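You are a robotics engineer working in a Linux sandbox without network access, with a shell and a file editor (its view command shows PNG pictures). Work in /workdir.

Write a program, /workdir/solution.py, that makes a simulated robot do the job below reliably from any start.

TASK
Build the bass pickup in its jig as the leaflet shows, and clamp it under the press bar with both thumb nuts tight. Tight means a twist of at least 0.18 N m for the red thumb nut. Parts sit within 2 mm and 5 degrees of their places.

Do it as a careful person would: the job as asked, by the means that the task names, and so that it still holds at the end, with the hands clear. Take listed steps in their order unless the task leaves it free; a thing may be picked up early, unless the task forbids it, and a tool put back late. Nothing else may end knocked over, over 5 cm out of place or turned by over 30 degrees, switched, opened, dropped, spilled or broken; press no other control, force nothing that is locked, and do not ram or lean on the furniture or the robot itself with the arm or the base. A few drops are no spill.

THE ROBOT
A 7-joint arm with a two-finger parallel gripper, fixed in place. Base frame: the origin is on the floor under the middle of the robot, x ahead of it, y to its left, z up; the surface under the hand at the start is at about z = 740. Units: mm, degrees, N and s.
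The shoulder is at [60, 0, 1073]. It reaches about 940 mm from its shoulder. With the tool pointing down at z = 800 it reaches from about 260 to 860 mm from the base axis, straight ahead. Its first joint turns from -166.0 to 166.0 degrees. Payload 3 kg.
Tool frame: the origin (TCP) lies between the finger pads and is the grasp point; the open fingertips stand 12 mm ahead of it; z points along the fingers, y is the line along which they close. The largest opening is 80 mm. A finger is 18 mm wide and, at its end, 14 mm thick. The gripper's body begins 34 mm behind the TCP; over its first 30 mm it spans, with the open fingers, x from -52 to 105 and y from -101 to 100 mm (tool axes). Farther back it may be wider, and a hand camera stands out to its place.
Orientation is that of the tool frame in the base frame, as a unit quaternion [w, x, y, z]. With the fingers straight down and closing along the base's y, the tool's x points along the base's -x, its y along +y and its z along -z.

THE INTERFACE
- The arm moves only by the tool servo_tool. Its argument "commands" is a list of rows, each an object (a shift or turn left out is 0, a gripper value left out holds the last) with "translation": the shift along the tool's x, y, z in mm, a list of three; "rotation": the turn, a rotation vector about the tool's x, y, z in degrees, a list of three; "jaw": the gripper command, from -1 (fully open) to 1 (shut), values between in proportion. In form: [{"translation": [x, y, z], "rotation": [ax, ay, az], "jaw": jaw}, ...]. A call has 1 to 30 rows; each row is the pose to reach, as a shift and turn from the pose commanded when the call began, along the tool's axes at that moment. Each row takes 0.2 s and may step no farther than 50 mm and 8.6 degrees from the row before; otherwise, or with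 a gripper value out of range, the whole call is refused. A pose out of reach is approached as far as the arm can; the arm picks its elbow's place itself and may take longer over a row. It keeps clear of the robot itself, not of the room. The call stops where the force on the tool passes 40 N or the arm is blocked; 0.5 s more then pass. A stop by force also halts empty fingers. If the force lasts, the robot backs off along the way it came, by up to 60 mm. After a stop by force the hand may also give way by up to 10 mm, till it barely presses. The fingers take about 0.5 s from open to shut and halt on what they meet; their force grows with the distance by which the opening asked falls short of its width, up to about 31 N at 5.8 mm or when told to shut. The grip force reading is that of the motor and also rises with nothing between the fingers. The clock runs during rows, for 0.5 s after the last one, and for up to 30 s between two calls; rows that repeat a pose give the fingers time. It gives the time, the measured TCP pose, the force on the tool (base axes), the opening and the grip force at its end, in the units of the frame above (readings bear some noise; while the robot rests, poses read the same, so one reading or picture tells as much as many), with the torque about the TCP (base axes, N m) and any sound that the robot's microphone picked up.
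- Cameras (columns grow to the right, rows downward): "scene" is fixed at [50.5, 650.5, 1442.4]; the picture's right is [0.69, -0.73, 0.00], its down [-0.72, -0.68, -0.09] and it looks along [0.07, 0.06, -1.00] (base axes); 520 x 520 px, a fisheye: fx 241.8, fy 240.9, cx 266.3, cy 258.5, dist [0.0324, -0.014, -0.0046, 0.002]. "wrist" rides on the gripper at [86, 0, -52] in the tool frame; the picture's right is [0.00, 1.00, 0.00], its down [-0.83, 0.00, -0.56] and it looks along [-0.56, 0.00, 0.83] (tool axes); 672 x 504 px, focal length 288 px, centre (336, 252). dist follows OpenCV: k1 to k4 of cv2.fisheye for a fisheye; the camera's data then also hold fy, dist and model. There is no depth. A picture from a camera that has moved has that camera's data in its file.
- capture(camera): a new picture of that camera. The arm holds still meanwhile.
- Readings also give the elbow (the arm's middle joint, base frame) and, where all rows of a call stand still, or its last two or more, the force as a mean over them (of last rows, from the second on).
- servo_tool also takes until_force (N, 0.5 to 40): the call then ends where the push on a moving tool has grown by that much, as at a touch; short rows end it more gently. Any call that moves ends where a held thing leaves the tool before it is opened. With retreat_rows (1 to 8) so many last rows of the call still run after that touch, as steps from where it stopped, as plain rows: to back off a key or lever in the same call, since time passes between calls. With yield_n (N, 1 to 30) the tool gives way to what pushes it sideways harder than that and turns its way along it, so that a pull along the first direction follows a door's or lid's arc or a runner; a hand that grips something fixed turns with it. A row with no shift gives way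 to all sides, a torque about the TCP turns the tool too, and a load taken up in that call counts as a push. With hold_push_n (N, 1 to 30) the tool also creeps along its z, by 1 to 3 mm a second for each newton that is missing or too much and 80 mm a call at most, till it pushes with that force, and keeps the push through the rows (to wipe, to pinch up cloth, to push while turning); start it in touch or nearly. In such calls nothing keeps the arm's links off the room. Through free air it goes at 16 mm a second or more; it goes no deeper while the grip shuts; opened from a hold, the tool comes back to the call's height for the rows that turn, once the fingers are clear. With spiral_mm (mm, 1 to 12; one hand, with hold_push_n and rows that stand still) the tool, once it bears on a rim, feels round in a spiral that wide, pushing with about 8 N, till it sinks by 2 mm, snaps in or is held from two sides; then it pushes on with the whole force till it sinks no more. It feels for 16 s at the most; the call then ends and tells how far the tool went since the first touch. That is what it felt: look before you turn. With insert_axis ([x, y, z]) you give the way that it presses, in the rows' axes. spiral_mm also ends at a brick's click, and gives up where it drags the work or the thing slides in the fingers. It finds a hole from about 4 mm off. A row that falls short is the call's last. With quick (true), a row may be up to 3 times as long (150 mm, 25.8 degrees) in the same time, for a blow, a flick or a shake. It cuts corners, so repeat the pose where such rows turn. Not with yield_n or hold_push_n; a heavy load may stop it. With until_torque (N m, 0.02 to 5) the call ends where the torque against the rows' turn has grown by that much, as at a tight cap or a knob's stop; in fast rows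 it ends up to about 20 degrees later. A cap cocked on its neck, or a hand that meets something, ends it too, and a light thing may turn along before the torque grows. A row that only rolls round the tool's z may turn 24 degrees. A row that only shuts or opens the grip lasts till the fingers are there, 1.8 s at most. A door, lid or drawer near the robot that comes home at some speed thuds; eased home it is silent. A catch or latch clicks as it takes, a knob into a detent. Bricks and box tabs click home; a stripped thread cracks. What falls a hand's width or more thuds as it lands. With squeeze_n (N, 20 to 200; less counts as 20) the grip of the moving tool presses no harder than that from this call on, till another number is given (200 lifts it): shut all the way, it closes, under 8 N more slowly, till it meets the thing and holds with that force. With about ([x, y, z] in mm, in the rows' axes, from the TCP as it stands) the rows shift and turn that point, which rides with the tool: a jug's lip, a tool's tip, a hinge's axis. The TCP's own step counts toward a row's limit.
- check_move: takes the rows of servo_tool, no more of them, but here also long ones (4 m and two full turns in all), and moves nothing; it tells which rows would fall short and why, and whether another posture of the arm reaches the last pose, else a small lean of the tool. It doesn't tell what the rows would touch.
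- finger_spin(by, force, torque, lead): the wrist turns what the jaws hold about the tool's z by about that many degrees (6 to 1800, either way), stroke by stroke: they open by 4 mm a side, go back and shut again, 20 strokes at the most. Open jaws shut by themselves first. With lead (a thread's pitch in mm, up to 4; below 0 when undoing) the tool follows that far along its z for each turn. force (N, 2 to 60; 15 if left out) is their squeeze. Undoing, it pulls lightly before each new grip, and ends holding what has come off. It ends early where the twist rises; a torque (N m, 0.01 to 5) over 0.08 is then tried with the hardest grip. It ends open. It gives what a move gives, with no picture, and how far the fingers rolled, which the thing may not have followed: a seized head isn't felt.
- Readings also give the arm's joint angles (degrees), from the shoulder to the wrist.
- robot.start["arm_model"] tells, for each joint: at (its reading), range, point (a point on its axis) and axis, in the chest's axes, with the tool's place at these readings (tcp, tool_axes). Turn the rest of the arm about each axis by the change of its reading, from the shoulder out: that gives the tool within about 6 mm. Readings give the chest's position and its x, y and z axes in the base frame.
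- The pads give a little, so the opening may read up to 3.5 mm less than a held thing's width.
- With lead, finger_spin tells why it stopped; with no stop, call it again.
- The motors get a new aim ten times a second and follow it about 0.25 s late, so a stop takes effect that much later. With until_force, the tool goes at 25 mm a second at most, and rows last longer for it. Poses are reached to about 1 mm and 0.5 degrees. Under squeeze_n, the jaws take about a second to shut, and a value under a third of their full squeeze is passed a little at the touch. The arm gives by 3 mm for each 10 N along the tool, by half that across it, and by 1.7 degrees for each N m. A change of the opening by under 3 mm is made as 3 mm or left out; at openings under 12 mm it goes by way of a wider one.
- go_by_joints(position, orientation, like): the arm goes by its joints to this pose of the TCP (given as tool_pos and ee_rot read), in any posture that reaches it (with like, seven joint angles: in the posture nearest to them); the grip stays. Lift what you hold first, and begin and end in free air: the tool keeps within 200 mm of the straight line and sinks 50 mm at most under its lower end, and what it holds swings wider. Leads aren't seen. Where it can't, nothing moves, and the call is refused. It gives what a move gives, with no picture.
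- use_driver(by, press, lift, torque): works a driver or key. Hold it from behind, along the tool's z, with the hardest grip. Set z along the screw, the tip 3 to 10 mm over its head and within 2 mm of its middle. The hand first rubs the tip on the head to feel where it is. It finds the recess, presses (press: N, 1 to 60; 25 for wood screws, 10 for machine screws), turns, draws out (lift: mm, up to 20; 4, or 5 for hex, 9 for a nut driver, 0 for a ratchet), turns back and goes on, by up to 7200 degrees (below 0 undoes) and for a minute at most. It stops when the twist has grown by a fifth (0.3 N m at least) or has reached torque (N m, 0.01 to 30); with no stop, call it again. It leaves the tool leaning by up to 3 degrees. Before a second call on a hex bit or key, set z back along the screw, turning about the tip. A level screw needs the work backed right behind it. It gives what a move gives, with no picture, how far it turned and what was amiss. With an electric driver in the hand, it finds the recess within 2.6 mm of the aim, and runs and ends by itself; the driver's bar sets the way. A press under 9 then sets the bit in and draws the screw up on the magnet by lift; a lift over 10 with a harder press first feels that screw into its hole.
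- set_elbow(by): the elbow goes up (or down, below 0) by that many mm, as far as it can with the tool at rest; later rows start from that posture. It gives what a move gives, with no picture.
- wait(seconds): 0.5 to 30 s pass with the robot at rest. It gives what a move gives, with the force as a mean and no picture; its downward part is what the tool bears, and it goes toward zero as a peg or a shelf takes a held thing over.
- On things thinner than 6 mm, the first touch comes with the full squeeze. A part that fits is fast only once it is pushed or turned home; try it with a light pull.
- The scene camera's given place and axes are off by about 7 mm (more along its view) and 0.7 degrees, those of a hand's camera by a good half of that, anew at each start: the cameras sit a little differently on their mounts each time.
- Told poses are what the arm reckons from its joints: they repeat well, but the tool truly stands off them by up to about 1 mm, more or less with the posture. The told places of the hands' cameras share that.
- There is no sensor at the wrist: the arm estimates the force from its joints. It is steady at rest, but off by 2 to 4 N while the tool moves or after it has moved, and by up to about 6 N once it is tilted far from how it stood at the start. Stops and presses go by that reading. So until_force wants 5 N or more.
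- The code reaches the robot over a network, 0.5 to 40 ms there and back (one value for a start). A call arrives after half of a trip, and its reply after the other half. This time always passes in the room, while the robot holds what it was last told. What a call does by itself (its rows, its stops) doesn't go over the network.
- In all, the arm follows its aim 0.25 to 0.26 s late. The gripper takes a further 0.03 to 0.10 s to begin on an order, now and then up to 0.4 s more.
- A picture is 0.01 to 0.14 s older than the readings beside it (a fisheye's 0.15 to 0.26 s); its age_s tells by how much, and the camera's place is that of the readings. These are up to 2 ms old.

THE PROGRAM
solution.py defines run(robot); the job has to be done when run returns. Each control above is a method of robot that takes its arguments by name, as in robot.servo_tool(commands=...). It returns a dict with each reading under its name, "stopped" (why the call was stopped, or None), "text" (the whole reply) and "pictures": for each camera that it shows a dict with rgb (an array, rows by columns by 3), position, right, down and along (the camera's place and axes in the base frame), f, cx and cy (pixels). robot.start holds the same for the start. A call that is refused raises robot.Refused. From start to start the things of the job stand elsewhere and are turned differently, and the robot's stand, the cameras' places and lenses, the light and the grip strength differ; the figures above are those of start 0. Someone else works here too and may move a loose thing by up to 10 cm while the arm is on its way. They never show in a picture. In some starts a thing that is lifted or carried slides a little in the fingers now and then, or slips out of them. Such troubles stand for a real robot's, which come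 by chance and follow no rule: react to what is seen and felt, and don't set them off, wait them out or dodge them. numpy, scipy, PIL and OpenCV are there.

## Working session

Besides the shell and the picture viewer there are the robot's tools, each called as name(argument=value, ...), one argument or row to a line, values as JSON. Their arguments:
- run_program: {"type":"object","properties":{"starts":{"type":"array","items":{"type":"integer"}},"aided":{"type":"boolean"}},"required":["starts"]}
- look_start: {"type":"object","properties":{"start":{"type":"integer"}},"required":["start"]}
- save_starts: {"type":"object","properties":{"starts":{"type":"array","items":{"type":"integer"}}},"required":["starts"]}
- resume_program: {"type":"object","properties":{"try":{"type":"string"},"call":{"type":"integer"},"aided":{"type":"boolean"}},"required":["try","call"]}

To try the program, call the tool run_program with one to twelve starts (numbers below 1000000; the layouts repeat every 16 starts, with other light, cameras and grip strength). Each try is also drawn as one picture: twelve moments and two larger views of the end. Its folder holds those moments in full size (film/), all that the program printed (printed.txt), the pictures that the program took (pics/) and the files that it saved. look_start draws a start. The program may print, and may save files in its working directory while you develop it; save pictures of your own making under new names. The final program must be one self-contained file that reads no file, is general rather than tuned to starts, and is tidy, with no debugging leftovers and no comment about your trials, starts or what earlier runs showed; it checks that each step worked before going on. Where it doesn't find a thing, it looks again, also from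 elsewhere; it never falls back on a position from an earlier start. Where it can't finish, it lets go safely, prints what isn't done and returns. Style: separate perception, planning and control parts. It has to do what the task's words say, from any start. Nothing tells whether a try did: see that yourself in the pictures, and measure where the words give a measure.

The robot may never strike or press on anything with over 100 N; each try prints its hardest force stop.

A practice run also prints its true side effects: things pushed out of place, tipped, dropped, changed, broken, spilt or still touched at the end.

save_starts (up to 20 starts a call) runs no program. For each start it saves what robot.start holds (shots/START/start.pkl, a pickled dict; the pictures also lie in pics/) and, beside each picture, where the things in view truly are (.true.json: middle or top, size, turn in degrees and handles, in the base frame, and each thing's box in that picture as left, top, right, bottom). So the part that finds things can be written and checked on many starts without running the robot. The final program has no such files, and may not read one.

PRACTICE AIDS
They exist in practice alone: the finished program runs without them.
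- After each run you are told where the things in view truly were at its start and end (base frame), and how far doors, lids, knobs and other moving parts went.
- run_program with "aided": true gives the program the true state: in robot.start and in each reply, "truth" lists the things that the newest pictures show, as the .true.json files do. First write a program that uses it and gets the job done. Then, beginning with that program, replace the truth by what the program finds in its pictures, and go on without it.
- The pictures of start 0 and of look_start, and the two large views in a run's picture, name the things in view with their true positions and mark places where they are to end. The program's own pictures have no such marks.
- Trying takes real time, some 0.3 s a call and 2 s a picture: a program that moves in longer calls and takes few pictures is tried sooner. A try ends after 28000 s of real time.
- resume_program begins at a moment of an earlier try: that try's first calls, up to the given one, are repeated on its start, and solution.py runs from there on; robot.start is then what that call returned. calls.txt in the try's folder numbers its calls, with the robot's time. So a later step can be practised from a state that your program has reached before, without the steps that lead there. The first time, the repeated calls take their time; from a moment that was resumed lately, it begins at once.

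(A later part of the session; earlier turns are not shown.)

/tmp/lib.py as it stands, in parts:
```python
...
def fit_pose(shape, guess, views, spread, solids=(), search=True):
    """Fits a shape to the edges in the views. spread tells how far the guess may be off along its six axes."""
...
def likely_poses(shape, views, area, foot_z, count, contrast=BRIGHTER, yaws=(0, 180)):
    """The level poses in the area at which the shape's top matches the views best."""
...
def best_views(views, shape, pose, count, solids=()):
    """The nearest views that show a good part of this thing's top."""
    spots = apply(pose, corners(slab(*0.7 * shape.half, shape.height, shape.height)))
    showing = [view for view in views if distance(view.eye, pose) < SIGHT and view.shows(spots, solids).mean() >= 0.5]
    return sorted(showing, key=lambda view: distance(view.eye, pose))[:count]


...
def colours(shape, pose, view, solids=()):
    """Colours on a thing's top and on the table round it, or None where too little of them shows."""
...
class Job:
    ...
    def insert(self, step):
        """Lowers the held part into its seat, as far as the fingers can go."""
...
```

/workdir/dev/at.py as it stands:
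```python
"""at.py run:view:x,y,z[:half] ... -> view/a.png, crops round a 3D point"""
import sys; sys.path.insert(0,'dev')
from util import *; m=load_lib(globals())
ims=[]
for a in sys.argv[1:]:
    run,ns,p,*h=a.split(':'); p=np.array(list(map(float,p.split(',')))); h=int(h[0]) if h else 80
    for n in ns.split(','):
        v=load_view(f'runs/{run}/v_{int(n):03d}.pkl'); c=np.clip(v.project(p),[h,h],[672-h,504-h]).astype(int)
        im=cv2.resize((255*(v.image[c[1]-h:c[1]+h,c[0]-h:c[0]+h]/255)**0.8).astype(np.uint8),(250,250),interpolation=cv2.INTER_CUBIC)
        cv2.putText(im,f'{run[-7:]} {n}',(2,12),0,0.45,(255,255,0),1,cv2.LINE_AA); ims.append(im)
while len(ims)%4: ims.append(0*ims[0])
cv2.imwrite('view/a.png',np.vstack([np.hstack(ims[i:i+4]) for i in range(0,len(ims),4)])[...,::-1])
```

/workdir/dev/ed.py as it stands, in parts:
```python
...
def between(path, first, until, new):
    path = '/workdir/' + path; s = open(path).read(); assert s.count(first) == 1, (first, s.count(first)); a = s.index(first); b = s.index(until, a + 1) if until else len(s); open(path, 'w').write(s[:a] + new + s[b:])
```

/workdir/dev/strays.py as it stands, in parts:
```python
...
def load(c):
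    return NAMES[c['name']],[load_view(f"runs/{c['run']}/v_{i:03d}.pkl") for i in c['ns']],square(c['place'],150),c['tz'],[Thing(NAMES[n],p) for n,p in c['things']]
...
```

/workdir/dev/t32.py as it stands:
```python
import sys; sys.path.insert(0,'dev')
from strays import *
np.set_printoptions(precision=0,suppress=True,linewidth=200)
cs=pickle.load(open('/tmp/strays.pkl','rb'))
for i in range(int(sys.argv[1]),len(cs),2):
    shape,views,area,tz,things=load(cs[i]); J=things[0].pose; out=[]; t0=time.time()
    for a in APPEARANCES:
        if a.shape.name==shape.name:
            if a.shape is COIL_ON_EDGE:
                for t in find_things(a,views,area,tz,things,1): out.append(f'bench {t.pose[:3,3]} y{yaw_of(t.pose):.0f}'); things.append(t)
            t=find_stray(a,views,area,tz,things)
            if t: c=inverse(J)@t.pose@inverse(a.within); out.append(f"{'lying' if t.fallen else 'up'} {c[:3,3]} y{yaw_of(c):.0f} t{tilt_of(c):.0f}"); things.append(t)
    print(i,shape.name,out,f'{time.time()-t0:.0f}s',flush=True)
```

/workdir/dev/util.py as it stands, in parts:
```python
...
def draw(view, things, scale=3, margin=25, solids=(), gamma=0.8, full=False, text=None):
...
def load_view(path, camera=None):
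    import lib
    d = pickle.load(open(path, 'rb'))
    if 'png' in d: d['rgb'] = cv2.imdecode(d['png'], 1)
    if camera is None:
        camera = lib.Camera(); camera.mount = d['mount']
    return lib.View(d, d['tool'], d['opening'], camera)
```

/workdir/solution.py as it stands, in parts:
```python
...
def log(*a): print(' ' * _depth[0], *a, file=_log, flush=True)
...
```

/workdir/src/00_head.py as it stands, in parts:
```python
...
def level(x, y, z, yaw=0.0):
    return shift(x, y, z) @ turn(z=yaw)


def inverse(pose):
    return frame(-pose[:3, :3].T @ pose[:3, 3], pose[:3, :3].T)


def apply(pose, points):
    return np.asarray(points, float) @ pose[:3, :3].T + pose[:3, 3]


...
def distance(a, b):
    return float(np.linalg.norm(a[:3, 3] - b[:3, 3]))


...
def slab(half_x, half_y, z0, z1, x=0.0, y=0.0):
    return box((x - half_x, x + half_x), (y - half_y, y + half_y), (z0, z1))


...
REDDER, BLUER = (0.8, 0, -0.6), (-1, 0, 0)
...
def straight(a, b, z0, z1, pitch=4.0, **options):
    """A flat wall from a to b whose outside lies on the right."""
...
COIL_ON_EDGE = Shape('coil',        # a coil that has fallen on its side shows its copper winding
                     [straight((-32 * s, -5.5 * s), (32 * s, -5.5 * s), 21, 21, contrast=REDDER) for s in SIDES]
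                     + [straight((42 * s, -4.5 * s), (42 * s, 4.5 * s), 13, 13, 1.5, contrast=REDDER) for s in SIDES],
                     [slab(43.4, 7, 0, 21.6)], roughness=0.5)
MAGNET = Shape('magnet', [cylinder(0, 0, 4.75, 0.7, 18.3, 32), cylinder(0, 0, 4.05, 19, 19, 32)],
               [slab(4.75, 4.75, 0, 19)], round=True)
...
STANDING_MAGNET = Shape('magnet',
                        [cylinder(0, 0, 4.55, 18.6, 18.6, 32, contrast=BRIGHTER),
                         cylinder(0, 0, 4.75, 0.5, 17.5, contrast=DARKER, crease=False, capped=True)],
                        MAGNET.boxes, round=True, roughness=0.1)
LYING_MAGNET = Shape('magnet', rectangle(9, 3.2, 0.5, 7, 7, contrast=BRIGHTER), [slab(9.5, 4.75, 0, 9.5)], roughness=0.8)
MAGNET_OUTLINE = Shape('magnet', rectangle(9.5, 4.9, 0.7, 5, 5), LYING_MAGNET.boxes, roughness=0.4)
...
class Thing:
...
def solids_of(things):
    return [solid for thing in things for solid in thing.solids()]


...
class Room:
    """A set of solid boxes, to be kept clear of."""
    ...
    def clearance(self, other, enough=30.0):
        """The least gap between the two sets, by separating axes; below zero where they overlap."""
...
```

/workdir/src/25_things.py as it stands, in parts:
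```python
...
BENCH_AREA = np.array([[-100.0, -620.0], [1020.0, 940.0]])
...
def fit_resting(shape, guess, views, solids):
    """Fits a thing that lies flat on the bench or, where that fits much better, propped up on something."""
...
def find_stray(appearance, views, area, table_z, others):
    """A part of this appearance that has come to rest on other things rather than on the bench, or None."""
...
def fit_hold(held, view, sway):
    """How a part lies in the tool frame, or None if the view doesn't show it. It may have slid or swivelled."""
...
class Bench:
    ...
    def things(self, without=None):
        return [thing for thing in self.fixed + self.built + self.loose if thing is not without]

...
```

```bash
cd /workdir; cat > /tmp/e12.py <<'EOF'
import sys; sys.path.insert(0,'/workdir/dev'); from ed import *
T='src/25_things.py'
between(T,'def find_stray(','def fit_hold(','''def find_stray(appearance, views, area, table_z, others):
    """A part of this appearance that has come to rest on other things rather than on the bench, or None.

    A magnet lies flat on one broad top. A larger part may lie across several, at any height and aslant.
    """
    outline = MAGNET_OUTLINE if appearance.outline is LYING_MAGNET else appearance.outline or appearance.shape
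    solids, best, best_merit = solids_of(others), None, 1.1
    room = Room(solids)
    if appearance.shape is MAGNET:
        tops = (2 * room.middles[:, 2] - room.lowest)[room.halves[:, :2].min(1) > 8]
        heights, count = np.unique(np.round(tops[tops < table_z + 55])), 100
        spread = (1.2, 1.2, 0.5, 0, 0, 0) if outline.round else (1.2, 1.2, 1, 0, 2, 4)
        beneath, crown = slab(1, 1, -1.5, 0), slab(*0.7 * outline.half, 0.4 * outline.height, outline.height)
    else:
        heights, count, spread = table_z + np.arange(4, 58, 6), 3, (1.5, 1.5, 2.5, 5, 4, 2)
        beneath, crown = slab(*0.8 * outline.half, -10, 0), slab(5, 5, outline.height - 0.5, outline.height)
    for foot_z in heights:
        for score, guess in likely_poses(outline, views, area, foot_z, count, appearance.contrast):
            if score < 0.22 or Room([(guess, beneath)]).clearance(room) > 0 or Room([(guess, crown)]).clearance(room) < -3:
                continue
            near = best_views(views, outline, guess, 4, solids)
            fit = fit_pose(outline, guess, near, spread, solids)
            if len(near) > 1 and score + fit.quality > best_merit and Room([(fit.pose, crown)]).clearance(room) > 0.5:
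                best, best_merit = Thing(appearance.shape, fit.pose @ appearance.within), score + fit.quality
    return best


''')
EOF
python3 /tmp/e12.py; export OMP_NUM_THREADS=1; (python3 dev/t32.py 0 > /tmp/s1.txt 2>&1 &); python3 dev/t32.py 1 > /tmp/s2.txt; sleep 8; cat /tmp/s1.txt /tmp/s2.txt | sort -n | grep -v "\[\]" | tr '\n' ';'; echo; cat > /tmp/t.py <<'EOF'
import sys; sys.path.insert(0,'dev')
from strays import *
np.set_printoptions(precision=2,suppress=True,linewidth=200)
cs=pickle.load(open('/tmp/strays.pkl','rb'))
c=cs[23]; shape,views,area,tz,things=load(c); J=things[0].pose
print([(t.shape.name,apply(inverse(J),t.pose[:3,3]).round()) for t in things if t.shape is MAGNET])
c=cs[4]; shape,views,area,tz,things=load(c); solids=solids_of(things)
far=[load_view(f'runs/020_start3/v_{i:03d}.pkl') for i in range(57,74)]
for vs,ar in ((views,area),(far,BENCH_AREA)):
  for score,g in likely_poses(COIL_ON_EDGE,vs,ar,tz,6,REDDER):
    near=best_views(vs,COIL_ON_EDGE,g,3,solids); s=[f for f in (colours(COIL_ON_EDGE,g,v,solids) for v in near) if f]
    r,gr,b=np.median([np.log(np.median(t,0)+10)-np.log(np.median(ri,0)+10) for t,ri in s],axis=0) if s else (0,0,0)
    f=fit_resting(COIL_ON_EDGE,g,near,solids); print(f.pose[:3,3].round(1),f's{score:.2f} q{f.quality:.2f} b{(r+gr+b)/3:.2f} {r-gr:.2f} {gr-b:.2f}')
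f=fit_pose(COIL_ON_EDGE,level(430,517,tz,72),views,(1,1,1,0,0,1)); print(f.pose[:3,3],tz,f.quality)
cv2.imwrite('view/a.png',np.hstack([cv2.resize(draw(v,[(COIL_ON_EDGE,f.pose)],3,12),(330,330)) for v in views[1:]])[...,::-1])
EOF
python3 /tmp/t.py
```

```text
0 baseplate ['up [ 52. -41.   1.] y-41 t4'] 3s;1 baseplate ['up [ 13. -50.  -3.] y-82 t16'] 3s;4 coil ['bench [430. 517. 740.] y72'] 5s;5 magnet ['lying [81. 16. -0.] y-87 t0'] 3s;6 magnet ['lying [81. 15. -0.] y-88 t0'] 3s;9 magnet ['up [-271.    5.    0.] y-90 t0'] 3s;14 magnet ['up [ 32. -39.  -1.] y-90 t0'] 5s;15 magnet ['lying [-69. -22.   1.] y-0 t1'] 5s;16 magnet ['lying [-69. -22.   1.] y1 t1'] 5s;17 magnet ['lying [-69. -22.   0.] y2 t1'] 5s;18 magnet ['lying [-70. -21.   0.] y-0 t0'] 5s;19 magnet ['lying [-67. -21.   0.] y0 t0'] 7s;20 magnet ['lying [-69. -22.   0.] y-0 t0'] 4s;26 cover ['up [58.  1. 29.] y-9 t15'] 4s;
[('magnet', array([-28.,  11.,   3.])), ('magnet', array([-9., 11.,  3.])), ('magnet', array([ 96.,  49., -12.]))]
[430.3 517.2 740.1] s0.80 q0.91 b0.21 0.60 0.52
[606.7 348.5 739.7] s0.38 q0.39 b0.65 0.00 0.00
[606.8 328.5 739.7] s0.33 q0.46 b0.62 -0.01 0.01
[629.5 342.3 739.7] s0.29 q0.32 b-0.02 0.03 0.17
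[624.  326.6 739.7] s0.23 q0.41 b0.00 0.00 0.00
[594.7 490.9 739.9] s0.23 q0.29 b0.03 0.00 -0.00
[644.5 260.  746.8] s0.47 q0.83 b0.00 0.00 0.00
[425.9 504.7 739.8] s0.43 q0.72 b-0.40 0.28 0.51
[421.4 493.9 747.6] s0.43 q0.82 b0.01 0.01 -0.00
[664.1 294.5 739.7] s0.43 q0.53 b0.00 0.00 0.00
[628.5 257.7 739.8] s0.42 q0.38 b0.00 0.00 0.00
[609.8 252.6 739.7] s0.41 q0.54 b0.00 0.00 0.00
[430.34 517.16 740.67] 739.8204169107181 0.9000267960082339
```

View /workdir/view/a.png

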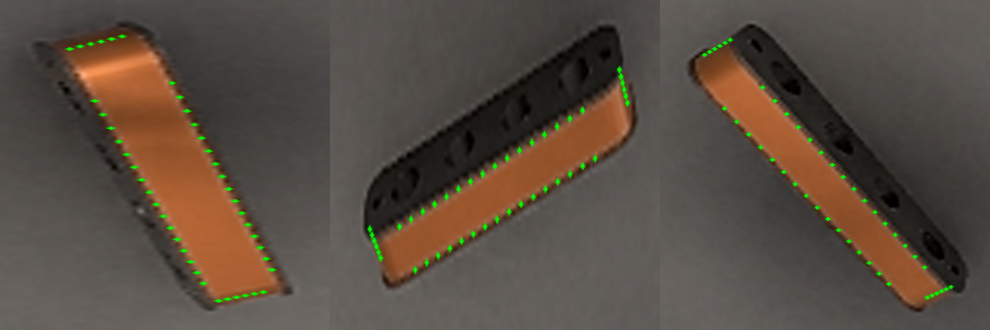

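```bash
cd /workdir; python3 - <<'EOF'
import sys; sys.path.insert(0,'/workdir/dev'); from ed import *
sub('src/00_head.py',"straight((42 * s, -4.5 * s), (42 * s, 4.5 * s), 13, 13, 1.5,","straight((40.5 * s, -4.5 * s), (40.5 * s, 4.5 * s), 19, 19, 1.5,")
EOF
cat > /tmp/t.py <<'EOF'
import sys; sys.path.insert(0,'dev')
from strays import *
np.set_printoptions(precision=2,suppress=True,linewidth=200)
cs=pickle.load(open('/tmp/strays.pkl','rb'))
c=cs[23]; shape,views,area,tz,things=load(c); J=things[0].pose; solids=solids_of(things); room=Room(solids)
tops=(2 * room.middles[:, 2] - room.lowest)[room.halves[:, :2].min(1) > 8]; print(np.unique(np.round(tops)),tz)
for z in (772,773,774):
  for score,g in likely_poses(STANDING_MAGNET,views,area,z,2):
    near=best_views(views,STANDING_MAGNET,g,4,solids); f=fit_pose(STANDING_MAGNET,g,near,(1.2,1.2,0.5,0,0,0),solids)
    print(z,apply(inverse(J),g[:3,3]),score,len(near),f.quality,Room([(g,slab(1,1,-1.5,0))]).clearance(room),Room([(f.pose,slab(3.3,3.3,7.6,19))]).clearance(room))
c=cs[4]; shape,views,area,tz,things=load(c); solids=solids_of(things)
far=[load_view(f'runs/020_start3/v_{i:03d}.pkl') for i in range(57,74)]
for vs,ar in ((views,area),(far,BENCH_AREA)):
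  for score,g in likely_poses(COIL_ON_EDGE,vs,ar,tz,3,REDDER):
    near=best_views(vs,COIL_ON_EDGE,g,3,solids); f=fit_resting(COIL_ON_EDGE,g,near,solids); print(f.pose[:3,3].round(1),f's{score:.2f} q{f.quality:.2f}',[round(distance(v.eye,g)) for v in near])
EOF
python3 /tmp/t.py; python3 dev/at.py 020_start3:58,59,64,65:430,517,750:50
```

```text
[ 744.  748.  754.  756.  757.  759. 1014.] 739.3974129311807
772 [-26.63  -6.6   16.2 ] 0.8106988668441772 4 0.8153881159132758 -3.403363290921938 -0.5406892126076759
772 [ -66.59 -138.62   16.2 ] 0.3815874457359314 2 0.20055984834289894 30.0 30.0
773 [-26.63  -6.6   17.2 ] 0.7759477496147156 4 0.8022818408845319 -3.4033632961984956 -0.08504322979585943
773 [ -66.59 -138.62   17.2 ] 0.3426341712474823 2 0.24967562190748693 30.0 30.0
774 [-26.63  -6.6   18.2 ] 0.6924736499786377 4 0.7344521272441141 -3.4033633014750535 0.3864480465557616
774 [ -64.59 -136.62   18.2 ] 0.36673489212989807 2 0.217415313093502 30.0 30.0
[430.  516.4 740. ] s0.84 q0.85 [244, 264, 270]
[604.2 351.1 739.7] s0.36 q0.45 [304, 310, 350]
[606.8 326.5 739.7] s0.31 q0.30 [310, 325, 362]
[664.1 293.5 739.7] s0.46 q0.61 [132, 142, 145]
[425.4 503.2 739.9] s0.45 q0.83 [473]
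[644.5 257.8 739.7] s0.44 q0.68 [112, 127, 127]
```

```bash
cd /workdir; ls; ls src dev; wc -l src/*.py; ls runs | tail -30
```

```text
dev
pics
runs
shots
solution.py
src
start0
view
dev:
at.py
base.py
build.py
cal16.pkl
dbg.py
dl.sh
drop.py
ed.py
inv.py
inv0.pkl
inv1.pkl
kin.py
lg.sh
m1.py
m2.py
m3.py
m4.py
m5.py
met.py
par0.pkl
rebuild.py
sheet.py
show.py
sim.py
strays.py
surv.py
t1.py
t10.py
t11.py
t12.py
t13.py
t14.py
t15.py
t16.py
t17.py
t18.py
t19.py
t2.py
t20.py
t21.py
t22.py
t23.py
t24.py
t25.py
t26.py
t3.py
t30.py
t31.py
t32.py
t4.py
t5.py
t6.py
t7.py
t8.py
t9.py
top.py
truth.py
util.py
x1.py
x2.py
x3.py
x4.py
x5.py
x6.py
x7.py
x8.py
x_survey.py
xlib.py
xpick.py

src:
00_head.py
10_fit.py
20_find.py
25_things.py
30_reach.py
40_plan.py
50_arm.py
60_job.py
  314 src/00_head.py
  205 src/10_fit.py
  155 src/20_find.py
  173 src/25_things.py
   83 src/30_reach.py
  326 src/40_plan.py
  115 src/50_arm.py
  422 src/60_job.py
 1793 total
018_start37
018_start38
018_start39
018_start41
018_start44
018_start45
018_start46
018_start61
019_start62
019_start64
019_start65
019_start66
019_start67
019_start68
019_start69
019_start71
019_start73
019_start76
019_start78
019_start92
020_start1
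020_start10
020_start11
020_start15
020_start17
020_start2
020_start3
020_start5
020_start6
020_start8
```

```bash
cd /workdir; cat src/00_head.py src/10_fit.py
```

```text
"""Builds a bass pickup in its jig and clamps it under the press bar.

Order of work (from the leaflet): baseplate, two coils, eight rod magnets, cover, press bar, two thumb nuts.
The file has five parts: geometry and shapes, perception, planning, control, and the job itself.
Lengths are in mm, angles in degrees; a pose is a 4 x 4 matrix in the base frame unless said otherwise.
"""
import functools
import heapq
import itertools
import math
from dataclasses import dataclass, field

import cv2
import numpy as np
from scipy import ndimage
from scipy.spatial.transform import Rotation


# ======================================================================================================================
# Geometry and shapes
# ======================================================================================================================

def frame(position=(0, 0, 0), axes=None):
    pose = np.eye(4)
    pose[:3, 3] = position
    if axes is not None:
        pose[:3, :3] = axes
    return pose


def shift(x=0.0, y=0.0, z=0.0):
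    return frame((x, y, z))


def turn(x=0.0, y=0.0, z=0.0):
    """The turn by this rotation vector."""
    return frame(axes=cv2.Rodrigues(np.radians([x, y, z]))[0])


def level(x, y, z, yaw=0.0):
    return shift(x, y, z) @ turn(z=yaw)


def inverse(pose):
    return frame(-pose[:3, :3].T @ pose[:3, 3], pose[:3, :3].T)


def apply(pose, points):
    return np.asarray(points, float) @ pose[:3, :3].T + pose[:3, 3]


def nudged(pose, step):
    """The pose shifted by step[:3] and turned by step[3:] along its own axes."""
    return pose @ shift(*step[:3]) @ turn(*step[3:])


def step_between(a, b):
    """The step for which nudged(a, step) is b."""
    local = inverse(a) @ b
    return np.r_[local[:3, 3], np.degrees(Rotation.from_matrix(local[:3, :3]).as_rotvec())]


def distance(a, b):
    return float(np.linalg.norm(a[:3, 3] - b[:3, 3]))


def yaw_of(pose):
    return math.degrees(math.atan2(pose[1, 0], pose[0, 0]))


def tilt_of(pose):
    return math.degrees(math.acos(np.clip(pose[2, 2], -1, 1)))


def wrap(angle, period=360.0):
    return (angle + period / 2) % period - period / 2


def facing_like(pose, other):
    """The pose, or the same turned end for end, whichever is nearer to the other."""
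    return pose if pose[:3, 0] @ other[:3, 0] >= 0 else pose @ turn(z=180)


def heading(angle):
    return np.array([math.cos(math.radians(angle)), math.sin(math.radians(angle)), 0.0])


def unit(vectors):
    return vectors / np.maximum(np.linalg.norm(vectors, axis=-1, keepdims=True), 1e-9)


def box(x, y, z):
    """A box as its two opposite corners, from three (from, to) pairs."""
    return np.sort(np.array([x, y, z], float), axis=1).T


def slab(half_x, half_y, z0, z1, x=0.0, y=0.0):
    return box((x - half_x, x + half_x), (y - half_y, y + half_y), (z0, z1))


def corners(a_box):
    return np.array(list(itertools.product(*a_box.T)))


BRIGHTER, DARKER, UNKNOWN = (0.58, 0.58, 0.58), (-0.58, -0.58, -0.58), (0, 0, 0)
REDDER, BLUER = (0.8, 0, -0.6), (-1, 0, 0)


@dataclass
class Wall:
    """Sample points of an upright wall. Its upper and lower borders show as edges in a picture."""
    xy: np.ndarray
    outward: np.ndarray
    z0: float
    z1: float
    contrast: tuple = UNKNOWN     # how the colour inside differs from that outside
    crease: bool = True           # whether the border between two visible faces shows
    capped: bool = False          # whether another wall stands for its upper border
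    circle: tuple = None          # (x, y, radius) of a round wall


def straight(a, b, z0, z1, pitch=4.0, **options):
    """A flat wall from a to b whose outside lies on the right."""
    a, b = np.array(a, float), np.array(b, float)
    count = max(2, round(np.linalg.norm(b - a) / pitch))
    along = unit(b - a)
    xy = a + (b - a) * (np.arange(count)[:, None] + 0.5) / count
    return Wall(xy, np.tile([along[1], -along[0]], (count, 1)), z0, z1, **options)


def rectangle(half_x, half_y, trim, z0, z1, pitch=4.0, **options):
    x, y = half_x - trim, half_y - trim
    sides = [((-x, -half_y), (x, -half_y)), ((half_x, -y), (half_x, y)),
             ((x, half_y), (-x, half_y)), ((-half_x, y), (-half_x, -y))]
    return [straight(a, b, z0, z1, min(pitch, math.dist(a, b) / 6), **options) for a, b in sides]


def cylinder(x, y, radius, z0, z1, count=24, **options):
    outward = np.array([heading(360 * k / count)[:2] for k in range(count)]).reshape(-1, 2)
    return Wall([x, y] + radius * outward, outward, z0, z1, circle=(x, y, radius), **options)


def hole(x, y, radius, z, count=12):
    rim = cylinder(x, y, radius, z, z, count)
    return Wall(rim.xy, -rim.outward, z, z, BRIGHTER)


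@dataclass(eq=False)
class Shape:
    """What a kind of thing looks like and the room it takes. Its origin is the middle of its foot."""
    name: str
    walls: list
    boxes: list
    round: bool = False
    roughness: float = 0.0        # how far the true outline strays from the walls

    @property
    def half(self):
        return self.boxes[0][1, :2]

    @property
    def height(self):
        return self.boxes[0][1, 2]


TABLE_Z = 740.0
JIG_HEIGHT = 16.4
ROW_Y = 11.2                      # the two coils lie this far to each side of the middle
BORE_X = (-28.5, -9.5, 9.5, 28.5)
PIN_X = 38.5
PIN_TOP = 12.0
STUD_X = 68.0
SLEEVE_TOP = 22.1
STUD_TOP = 45.2
SIDES = (1, -1)
PINS = [(a * PIN_X, b * ROW_Y) for a in SIDES for b in SIDES]
BORES = [(x, b * ROW_Y) for b in SIDES for x in BORE_X]


def fence_walls():
    """The blue fence round the nest: two U-shaped halves."""
    x, y, thick, gap, trim = 47.45, 25.95, 4.85, 16.5, 1.2
    ring = [(gap, y + thick), (gap, y), (x, y), (x, -y), (gap, -y), (gap, -y - thick),
            (x + thick, -y - thick), (x + thick, y + thick)]
    walls = []
    for side in SIDES:
        points = side * np.array(ring)
        for a, b in zip(points, np.roll(points, -1, axis=0)):
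            inset = trim * unit(b - a)
            walls.append(straight(a + inset, b - inset, 0, 2.25, contrast=BLUER, crease=False))
    return walls


JIG = Shape('jig', fence_walls(),
            [slab(90, 43, -JIG_HEIGHT, 0), slab(110, 12, -JIG_HEIGHT, -8)]
            + [slab(7, 7, 0, SLEEVE_TOP, s * STUD_X) for s in SIDES]
            + [slab(3, 3, SLEEVE_TOP, STUD_TOP, s * STUD_X) for s in SIDES])
PLATE = Shape('baseplate',
              rectangle(46.95, 25.4, 1.5, 0.1, 2.7) + [cylinder(x, y, 1.5, 3.5, 10, 0) for x, y in PINS],
              [slab(47.1, 25.55, 0, 2.9)] + [slab(1.5, 1.5, 2.9, PIN_TOP, x, y) for x, y in PINS])
COIL = Shape('coil',
             rectangle(43.4, 10.75, 6, 14, 14, 6) + [hole(x, 0, 4.95, 14, 18) for x in BORE_X]
             + [hole(s * PIN_X, 0, 1.8, 14, 8) for s in SIDES],
             [slab(43.4, 10.8, 0, 14)])
COIL_ON_EDGE = Shape('coil',        # a coil that has fallen on its side shows its copper winding
                     [straight((-32 * s, -5.5 * s), (32 * s, -5.5 * s), 21, 21, contrast=REDDER) for s in SIDES]
                     + [straight((40.5 * s, -4.5 * s), (40.5 * s, 4.5 * s), 19, 19, 1.5, contrast=REDDER) for s in SIDES],
                     [slab(43.4, 7, 0, 21.6)], roughness=0.5)
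MAGNET = Shape('magnet', [cylinder(0, 0, 4.75, 0.7, 18.3, 32), cylinder(0, 0, 4.05, 19, 19, 32)],
               [slab(4.75, 4.75, 0, 19)], round=True)
# From afar a magnet shows as a bright dot on a dark stalk or, when it has fallen over, as a bright stroke on the dark
# bench and as a mere outline on lighter things.
STANDING_MAGNET = Shape('magnet',
                        [cylinder(0, 0, 4.55, 18.6, 18.6, 32, contrast=BRIGHTER),
                         cylinder(0, 0, 4.75, 0.5, 17.5, contrast=DARKER, crease=False, capped=True)],
                        MAGNET.boxes, round=True, roughness=0.1)
LYING_MAGNET = Shape('magnet', rectangle(9, 3.2, 0.5, 7, 7, contrast=BRIGHTER), [slab(9.5, 4.75, 0, 9.5)], roughness=0.8)
MAGNET_OUTLINE = Shape('magnet', rectangle(9.5, 4.9, 0.7, 5, 5), LYING_MAGNET.boxes, roughness=0.4)
ON_ITS_SIDE = shift(-9.5, 0, 4.75) @ turn(y=90)       # the pose of a fallen magnet in the frame of that stroke
END_FOR_END = shift(z=19) @ turn(x=180)
COVER = Shape('cover',
              rectangle(46.15, 24.65, 5, 0, 16, 6) + [hole(x, y, 5.2, 16) for x, y in BORES],
              [slab(46.2, 24.7, 0, 16)])
BAR = Shape('press bar',
            rectangle(81.95, 18, 5, 0, 12, 6) + [hole(s * STUD_X, 0, 3.6, 12, 16) for s in SIDES],
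            [slab(82, 18, 0, 12)])
NUT = Shape('thumb nut', [cylinder(0, 0, 12.4, 5.3, 14.6, 48), hole(0, 0, 3.2, 15, 24)],
            [slab(13, 13, 0, 15)], round=True, roughness=0.3)
HOLDER = Shape('magnet holder',
               rectangle(72, 38, 4, 0, 16.5, 6) + [hole(x, s * 20, 5.2, 16.5) for x in (-54, -18, 18, 54) for s in SIDES],
               [slab(72, 38, 0, 17)])
REST = Shape('plate rest',
             [straight((-25 * s, -20 * s), (25 * s, -20 * s), 0, 3.5) for s in SIDES]
             + [straight(s * np.array(a), s * np.array(b), 0, 11, 3) for s in SIDES
                for a, b in (((34, -19), (34, 19)), ((27, -20), (33, -20)), ((33, 20), (27, 20)))],
             [slab(34, 20, 0, 3.5)] + [slab(4, 20, 0, 11, s * 30) for s in SIDES])
LEAFLET_SLOPE = turn(x=54)
LEAFLET_FOOT = Shape('leaflet', [straight((-210, 0), (210, 0), 1, 1, contrast=BRIGHTER)], [slab(210, 1, 0, 1)])
LEAFLET = Shape('leaflet',
                [straight(a, b, 0, 0, 8, contrast=BRIGHTER)
                 for a, b in itertools.pairwise([(-210, 200), (-210, 0), (210, 0), (210, 200)])],
                [box((-212, 212), (0, 330), (-150, 2))])
PARTS = (PLATE, COIL, COIL_ON_EDGE, MAGNET, COVER, BAR, NUT)


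@dataclass(eq=False)
class Thing:
    shape: Shape
    pose: np.ndarray

    def solids(self):
        return [(self.pose, a_box) for a_box in self.shape.boxes]

    @property
    def fallen(self):
        return tilt_of(self.pose) > 80


def solids_of(things):
    return [solid for thing in things for solid in thing.solids()]


@functools.lru_cache
def finger_boxes(opening):
    """The two fingers in the tool frame, in steps from their tips to the hand."""
    steps = [(9.0, 0, 14.3, -5, 12), (10, 6, 18, -13, -5), (10, 8, 23, -23, -13), (11, 8, 27, -46, -23)]
    return [box((-x, x), (side * (opening / 2 + y0), side * (opening / 2 + y1)), (z0, z1))
            for x, y0, y1, z0, z1 in steps for side in SIDES]


FINGERTIP = 12.0
HAND_BOXES = [box((-33, 33), (-102, 102), (-100, -34)), box((-52, 0), (-60, 60), (-100, -48)),
              box((30, 96), (-26, 26), (-100, -46)), box((30, 108), (-26, 26), (-100, -60)),
              box((-55, 55), (-55, 55), (-260, -100))]


class Room:
    """A set of solid boxes, to be kept clear of."""

    def __init__(self, solids):
        poses = np.array([pose for pose, _ in solids])
        boxes = np.array([a_box for _, a_box in solids])
        self.axes = poses[:, :3, :3].transpose(0, 2, 1)
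        self.middles = poses[:, :3, 3] + np.einsum('nij,nj->ni', poses[:, :3, :3], boxes.mean(1))
        self.halves = (boxes[:, 1] - boxes[:, 0]) / 2
        self.lowest = self.middles[:, 2] - (np.abs(self.axes[..., 2]) * self.halves).sum(1)

    def clearance(self, other, enough=30.0):
        """The least gap between the two sets, by separating axes; below zero where they overlap."""
        apart = other.middles[None] - self.middles[:, None]
        sizes = np.linalg.norm(self.halves, axis=1)[:, None] + np.linalg.norm(other.halves, axis=1)
        i, j = np.nonzero(np.linalg.norm(apart, axis=2) < sizes + enough)
        if not len(i):
            return enough
        a, b = self.axes[i], other.axes[j]
        crossed = np.cross(a[:, :, None], b[:, None]).reshape(-1, 9, 3)
        axes = unit(np.concatenate([a, b, crossed], axis=1))
        gaps = (np.abs(axes @ apart[i, j][..., None]) - np.abs(axes @ a.transpose(0, 2, 1)) @ self.halves[i][..., None]
                - np.abs(axes @ b.transpose(0, 2, 1)) @ other.halves[j][..., None])
        gaps[np.linalg.norm(axes, axis=2) < 0.5] = -np.inf
        return min(enough, float(gaps.max(1).min()))


def hand_solids(tool, opening):
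    return [(tool, part) for part in finger_boxes(opening) + HAND_BOXES]


def swept_hand(opening):
    """The boxes, in the tool frame, that the hand may fill at this or any smaller opening."""
    return [box(part[:, 0], (-part[1, 1], part[1, 1]), part[:, 2]) for part in finger_boxes(opening)[::2]] + HAND_BOXES


def lowest_point(solids):
    return Room(solids).lowest.min()


# ======================================================================================================================
# Perception
# ======================================================================================================================

CAMERA_MOUNT = frame((86.0, 0.0, -52.5), np.array([[0, 1, 0], [-0.8272, 0, -0.5619], [-0.5619, 0, 0.8272]]).T)
MOUNT_SPREAD = np.array([4, 4, 7, 0.6, 0.6, 0.6])
PROFILE_STEP = 0.5                # pixels between the samples across an edge


class Camera:
    """The wrist camera's place on the tool. All views share it, so a better estimate serves older views too."""

    def __init__(self):
        self.mount = CAMERA_MOUNT.copy()


class View:
    """A wrist picture with the state of the hand that took it."""

    def __init__(self, picture, tool, opening, camera):
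        self.image = np.asarray(picture['rgb'], np.float32)
        self.focal = picture['f']
        self.centre = np.array([picture['cx'], picture['cy']]) - 0.5
        self.tool, self.opening, self.camera = tool, opening, camera

    @property
    def eye(self):
        return self.tool @ self.camera.mount

    def project(self, points):
        local = apply(inverse(self.eye), points)
        return local[..., :2] / np.maximum(local[..., 2:], 1e-3) * self.focal + self.centre

    def on_plane(self, pixels, z):
        """Where the rays through these pixels reach the height z."""
        pixels = np.asarray(pixels, float)
        rays = np.concatenate([(pixels - self.centre) / self.focal, np.ones_like(pixels[..., :1])], -1)
        rays = rays @ self.eye[:3, :3].T
        return self.eye[:3, 3] + rays * (z - self.eye[2, 3]) / np.minimum(rays[..., 2:], -1e-3)

    def sample(self, pixels, image=None, smooth=cv2.INTER_LINEAR):
        grid = np.asarray(pixels, np.float32)
        image = self.image if image is None else image
        if grid.ndim == 2:
            return self.sample(grid[None], image, smooth)[0]
        return cv2.remap(image, grid[..., 0], grid[..., 1], smooth, borderMode=cv2.BORDER_REPLICATE)

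    def shows(self, points, solids=(), margin=0.6):
        """Which points lie inside the picture, hidden neither by the hand nor by the given solids."""
        pixels = self.project(points)
        seen = np.all((pixels > 4) & (pixels < np.array(self.image.shape[1::-1]) - 5), axis=-1)
        hand = [(self.tool, part) for part in finger_boxes(self.opening) + HAND_BOXES[:1]]
        for pose, (low, high) in hand + list(solids):
            to_box = inverse(pose)
            start = apply(to_box, self.eye[:3, 3])
            rays = apply(to_box, points) - start + 1e-9
            a, b = (low - margin - start) / rays, (high + margin - start) / rays
            enter, leave = np.minimum(a, b).max(-1), np.maximum(a, b).min(-1)
            seen &= (enter > leave) | (enter > 1) | (leave < 0)
        return seen


def visible_edges(shape, eye, focal):
    """Edge points of a shape seen from eye (in the shape's frame): places, directions, outward sides, contrasts."""
    found = []

    def add(xy, z, along, outward, contrast):
        count = len(xy)
        found.append(np.c_[xy, np.broadcast_to(z, count), np.broadcast_to(along, (count, 3)),
                           np.broadcast_to(outward, (count, 2)), np.zeros(count), np.tile(contrast, (count, 1))])

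    for wall in shape.walls:
        if len(wall.xy):
            along = np.c_[-wall.outward[:, 1], wall.outward[:, 0], np.zeros(len(wall.xy))]
            ahead = ((eye[:2] - wall.xy) * wall.outward).sum(1)
            facing = ahead > 0
            wide = ahead * (wall.z1 - wall.z0) * focal / (eye @ eye) > 2.5
            for z, face_seen in ((wall.z1, eye[2] > wall.z1), (wall.z0, eye[2] < wall.z0))[wall.capped:]:
                if wall.z0 == wall.z1:
                    add(wall.xy, z, along, wall.outward, wall.contrast)
                    break
                outline = facing != face_seen
                add(wall.xy[outline], z, along[outline], wall.outward[outline], wall.contrast)
                if face_seen and wall.crease:
                    add(wall.xy[wide], z, along[wide], wall.outward[wide], UNKNOWN)
        if wall.circle:
            middle, radius = np.array(wall.circle[:2]), wall.circle[2]
            away = np.linalg.norm(eye[:2] - middle)
            count = min(10, int((wall.z1 - wall.z0) * away * focal / (eye @ eye) / 2))
            if away > radius and count:
                heights = wall.z0 + (wall.z1 - wall.z0) * (np.arange(count) + 0.5) / count
                bearing = math.degrees(math.atan2(*(eye[:2] - middle)[::-1]))
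                for side in SIDES:
                    outward = heading(bearing + side * math.degrees(math.acos(radius / away)))[:2]
                    add(np.tile(middle + radius * outward, (count, 1)), heights, (0, 0, 1), outward, wall.contrast)
    return np.hsplit(np.vstack(found), 4)


class Edges:
    """The edge points of a thing in one view, and how strong an edge the picture has near each of them."""

    def __init__(self, view, shape, pose, solids):
        self.view = view
        points, along, outward, contrast = visible_edges(shape, apply(inverse(pose), view.eye[:3, 3]), view.focal)
        seen = view.shows(apply(pose, points), solids)
        self.share = seen.mean()
        self.points, self.contrast = points[seen], contrast[seen]
        self.pixels = self.at(pose)
        self.along = unit(self.at(pose, 0.1 * along[seen]) - self.pixels)
        across = self.along[:, ::-1] * [1, -1]
        facing_out = ((self.at(pose, 0.1 * outward[seen]) - self.pixels) * across).sum(1) > 0
        self.across = np.where(facing_out[:, None], across, -across)
        self.slope = np.stack([self.offsets(nudged(pose, 0.01 * axis)) / 0.01 for axis in np.eye(6)], 1)
        self.scale = view.focal / distance(view.eye, pose)

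    def at(self, pose, beside=0.0):
        return self.view.project(apply(pose, self.points + beside))

    def offsets(self, pose):
        """How far each point moves across its edge, in pixels, when the thing is at that pose."""
        return ((self.at(pose) - self.pixels) * self.across).sum(1)

    def strengths(self, reach):
        """The edge strength for each point at offsets from -reach to reach samples."""
        steps = np.arange(-reach - 4, reach + 5) * PROFILE_STEP
        line = self.pixels[:, None] + steps[:, None] * self.across[:, None]
        profile = sum(self.view.sample(line + side * self.along[:, None], smooth=cv2.INTER_CUBIC) for side in (-1, 0, 1))
        fall = -ndimage.gaussian_filter1d(profile / 3, 1.3, axis=1, order=1)[:, 4:-4] / PROFILE_STEP
        signed = np.maximum((fall * self.contrast[:, None]).sum(2), 0)
        return np.where(self.contrast.any(1)[:, None], signed, np.linalg.norm(fall, axis=2) / math.sqrt(3))


def saturated(strength):
    """Edge strength mapped to 0..1, so that a faint clear edge counts nearly as much as a glaring one."""
    return strength ** 2 / (strength ** 2 + 4.0 ** 2)


def nearest_peaks(strength, expected, width):
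    """For each profile, the offset (pixels) and strength of its most likely edge near the expected offset."""
    offsets = (np.arange(strength.shape[1]) - strength.shape[1] // 2) * PROFILE_STEP
    left, middle, right = strength[:, :-2], strength[:, 1:-1], strength[:, 2:]
    peaks = np.where((middle >= left) & (middle > right), middle, 0)
    best = np.argmax(np.sqrt(peaks) * np.exp(-0.5 * ((offsets[1:-1] - expected[:, None]) / width) ** 2), axis=1)
    rows = np.arange(len(best))
    a, b, c = left[rows, best], middle[rows, best], right[rows, best]
    fraction = np.clip(0.5 * (a - c) / np.minimum(a - 2 * b + c, -1e-6), -0.5, 0.5)
    return offsets[best + 1] + fraction * PROFILE_STEP, peaks[rows, best]


def search_step(edges, spread):
    """The step, within about three spreads, that lays the most points on edges: an annealed random search."""
    slope = np.vstack([e.slope for e in edges]) * spread / PROFILE_STEP
    typical = np.linalg.norm(slope, axis=1)
    reach = int(min(3 * typical.max(), 160)) + 6
    strength = saturated(np.vstack([e.strengths(reach) for e in edges]))
    strength -= 0.5 * ndimage.uniform_filter1d(strength, 15, axis=1)
    rows = np.arange(len(slope))
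    random = np.random.default_rng(0)
    best = np.zeros((1, 6))
    for size in (1.2, 0.4, 0.15, 0.06):
        tries = np.vstack([best, best[random.integers(len(best), size=1500)] + size * random.normal(size=(1500, 6))])
        blurred = ndimage.gaussian_filter1d(strength, 0.5 + 0.12 * size * np.median(typical), axis=1)
        columns = np.clip(np.rint(tries @ slope.T).astype(int) + reach, 0, 2 * reach)
        score = blurred[rows, columns].mean(1) - 0.002 * (tries ** 2).sum(1)
        best = tries[np.argsort(-score)[:30]]
    return best[0] * spread


@dataclass
class Fit:
    pose: np.ndarray
    quality: float = 0.0          # the share of the visible edge points that lie on an edge of the picture
    share: float = 0.0            # the share of the edge points that are visible
    matches: list = field(default_factory=list)


def fit_pose(shape, guess, views, spread, solids=(), search=True):
    """Fits a shape to the edges in the views. spread tells how far the guess may be off along its six axes."""
    spread = np.maximum(np.array(spread, float), 1e-3)
    pose, fit = guess, Fit(guess)
    for width in ((None,) if search else ()) + (1.6, 1.1):
        edges = [e for e in (Edges(view, shape, pose, solids) for view in views) if len(e.points) >= 8]
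        if not edges:
            return Fit(guess)
        if width is None:
            pose = nudged(pose, search_step(edges, spread))
            continue
        slope = np.vstack([e.slope for e in edges])
        strength = np.vstack([e.strengths(9) for e in edges])
        rough = np.concatenate([np.full(len(e.points), shape.roughness * e.scale) for e in edges])
        drift, step = step_between(guess, pose), np.zeros(6)
        for _ in range(4):
            offset, peak = nearest_peaks(strength, slope @ step, width + rough[:, None])
            tolerance = 0.4 * width + rough
            weight = saturated(peak) / (1 + ((offset - slope @ step) / tolerance) ** 2) ** 2 / (0.8 + rough) ** 2
            step = np.linalg.solve(slope.T * weight @ slope + np.diag(spread ** -2),
                                   slope.T @ (weight * offset) - drift / spread ** 2)
        pose = nudged(pose, step)
        agree = saturated(peak) * (np.abs(offset - slope @ step) < 0.7 + 1.5 * rough)
        cuts = np.cumsum([len(e.points) for e in edges])[:-1]
        fit = Fit(pose, float(agree.mean()), max(e.share for e in edges),
                  list(zip(edges, np.split(offset, cuts), np.split(weight, cuts))))
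    return fit
```

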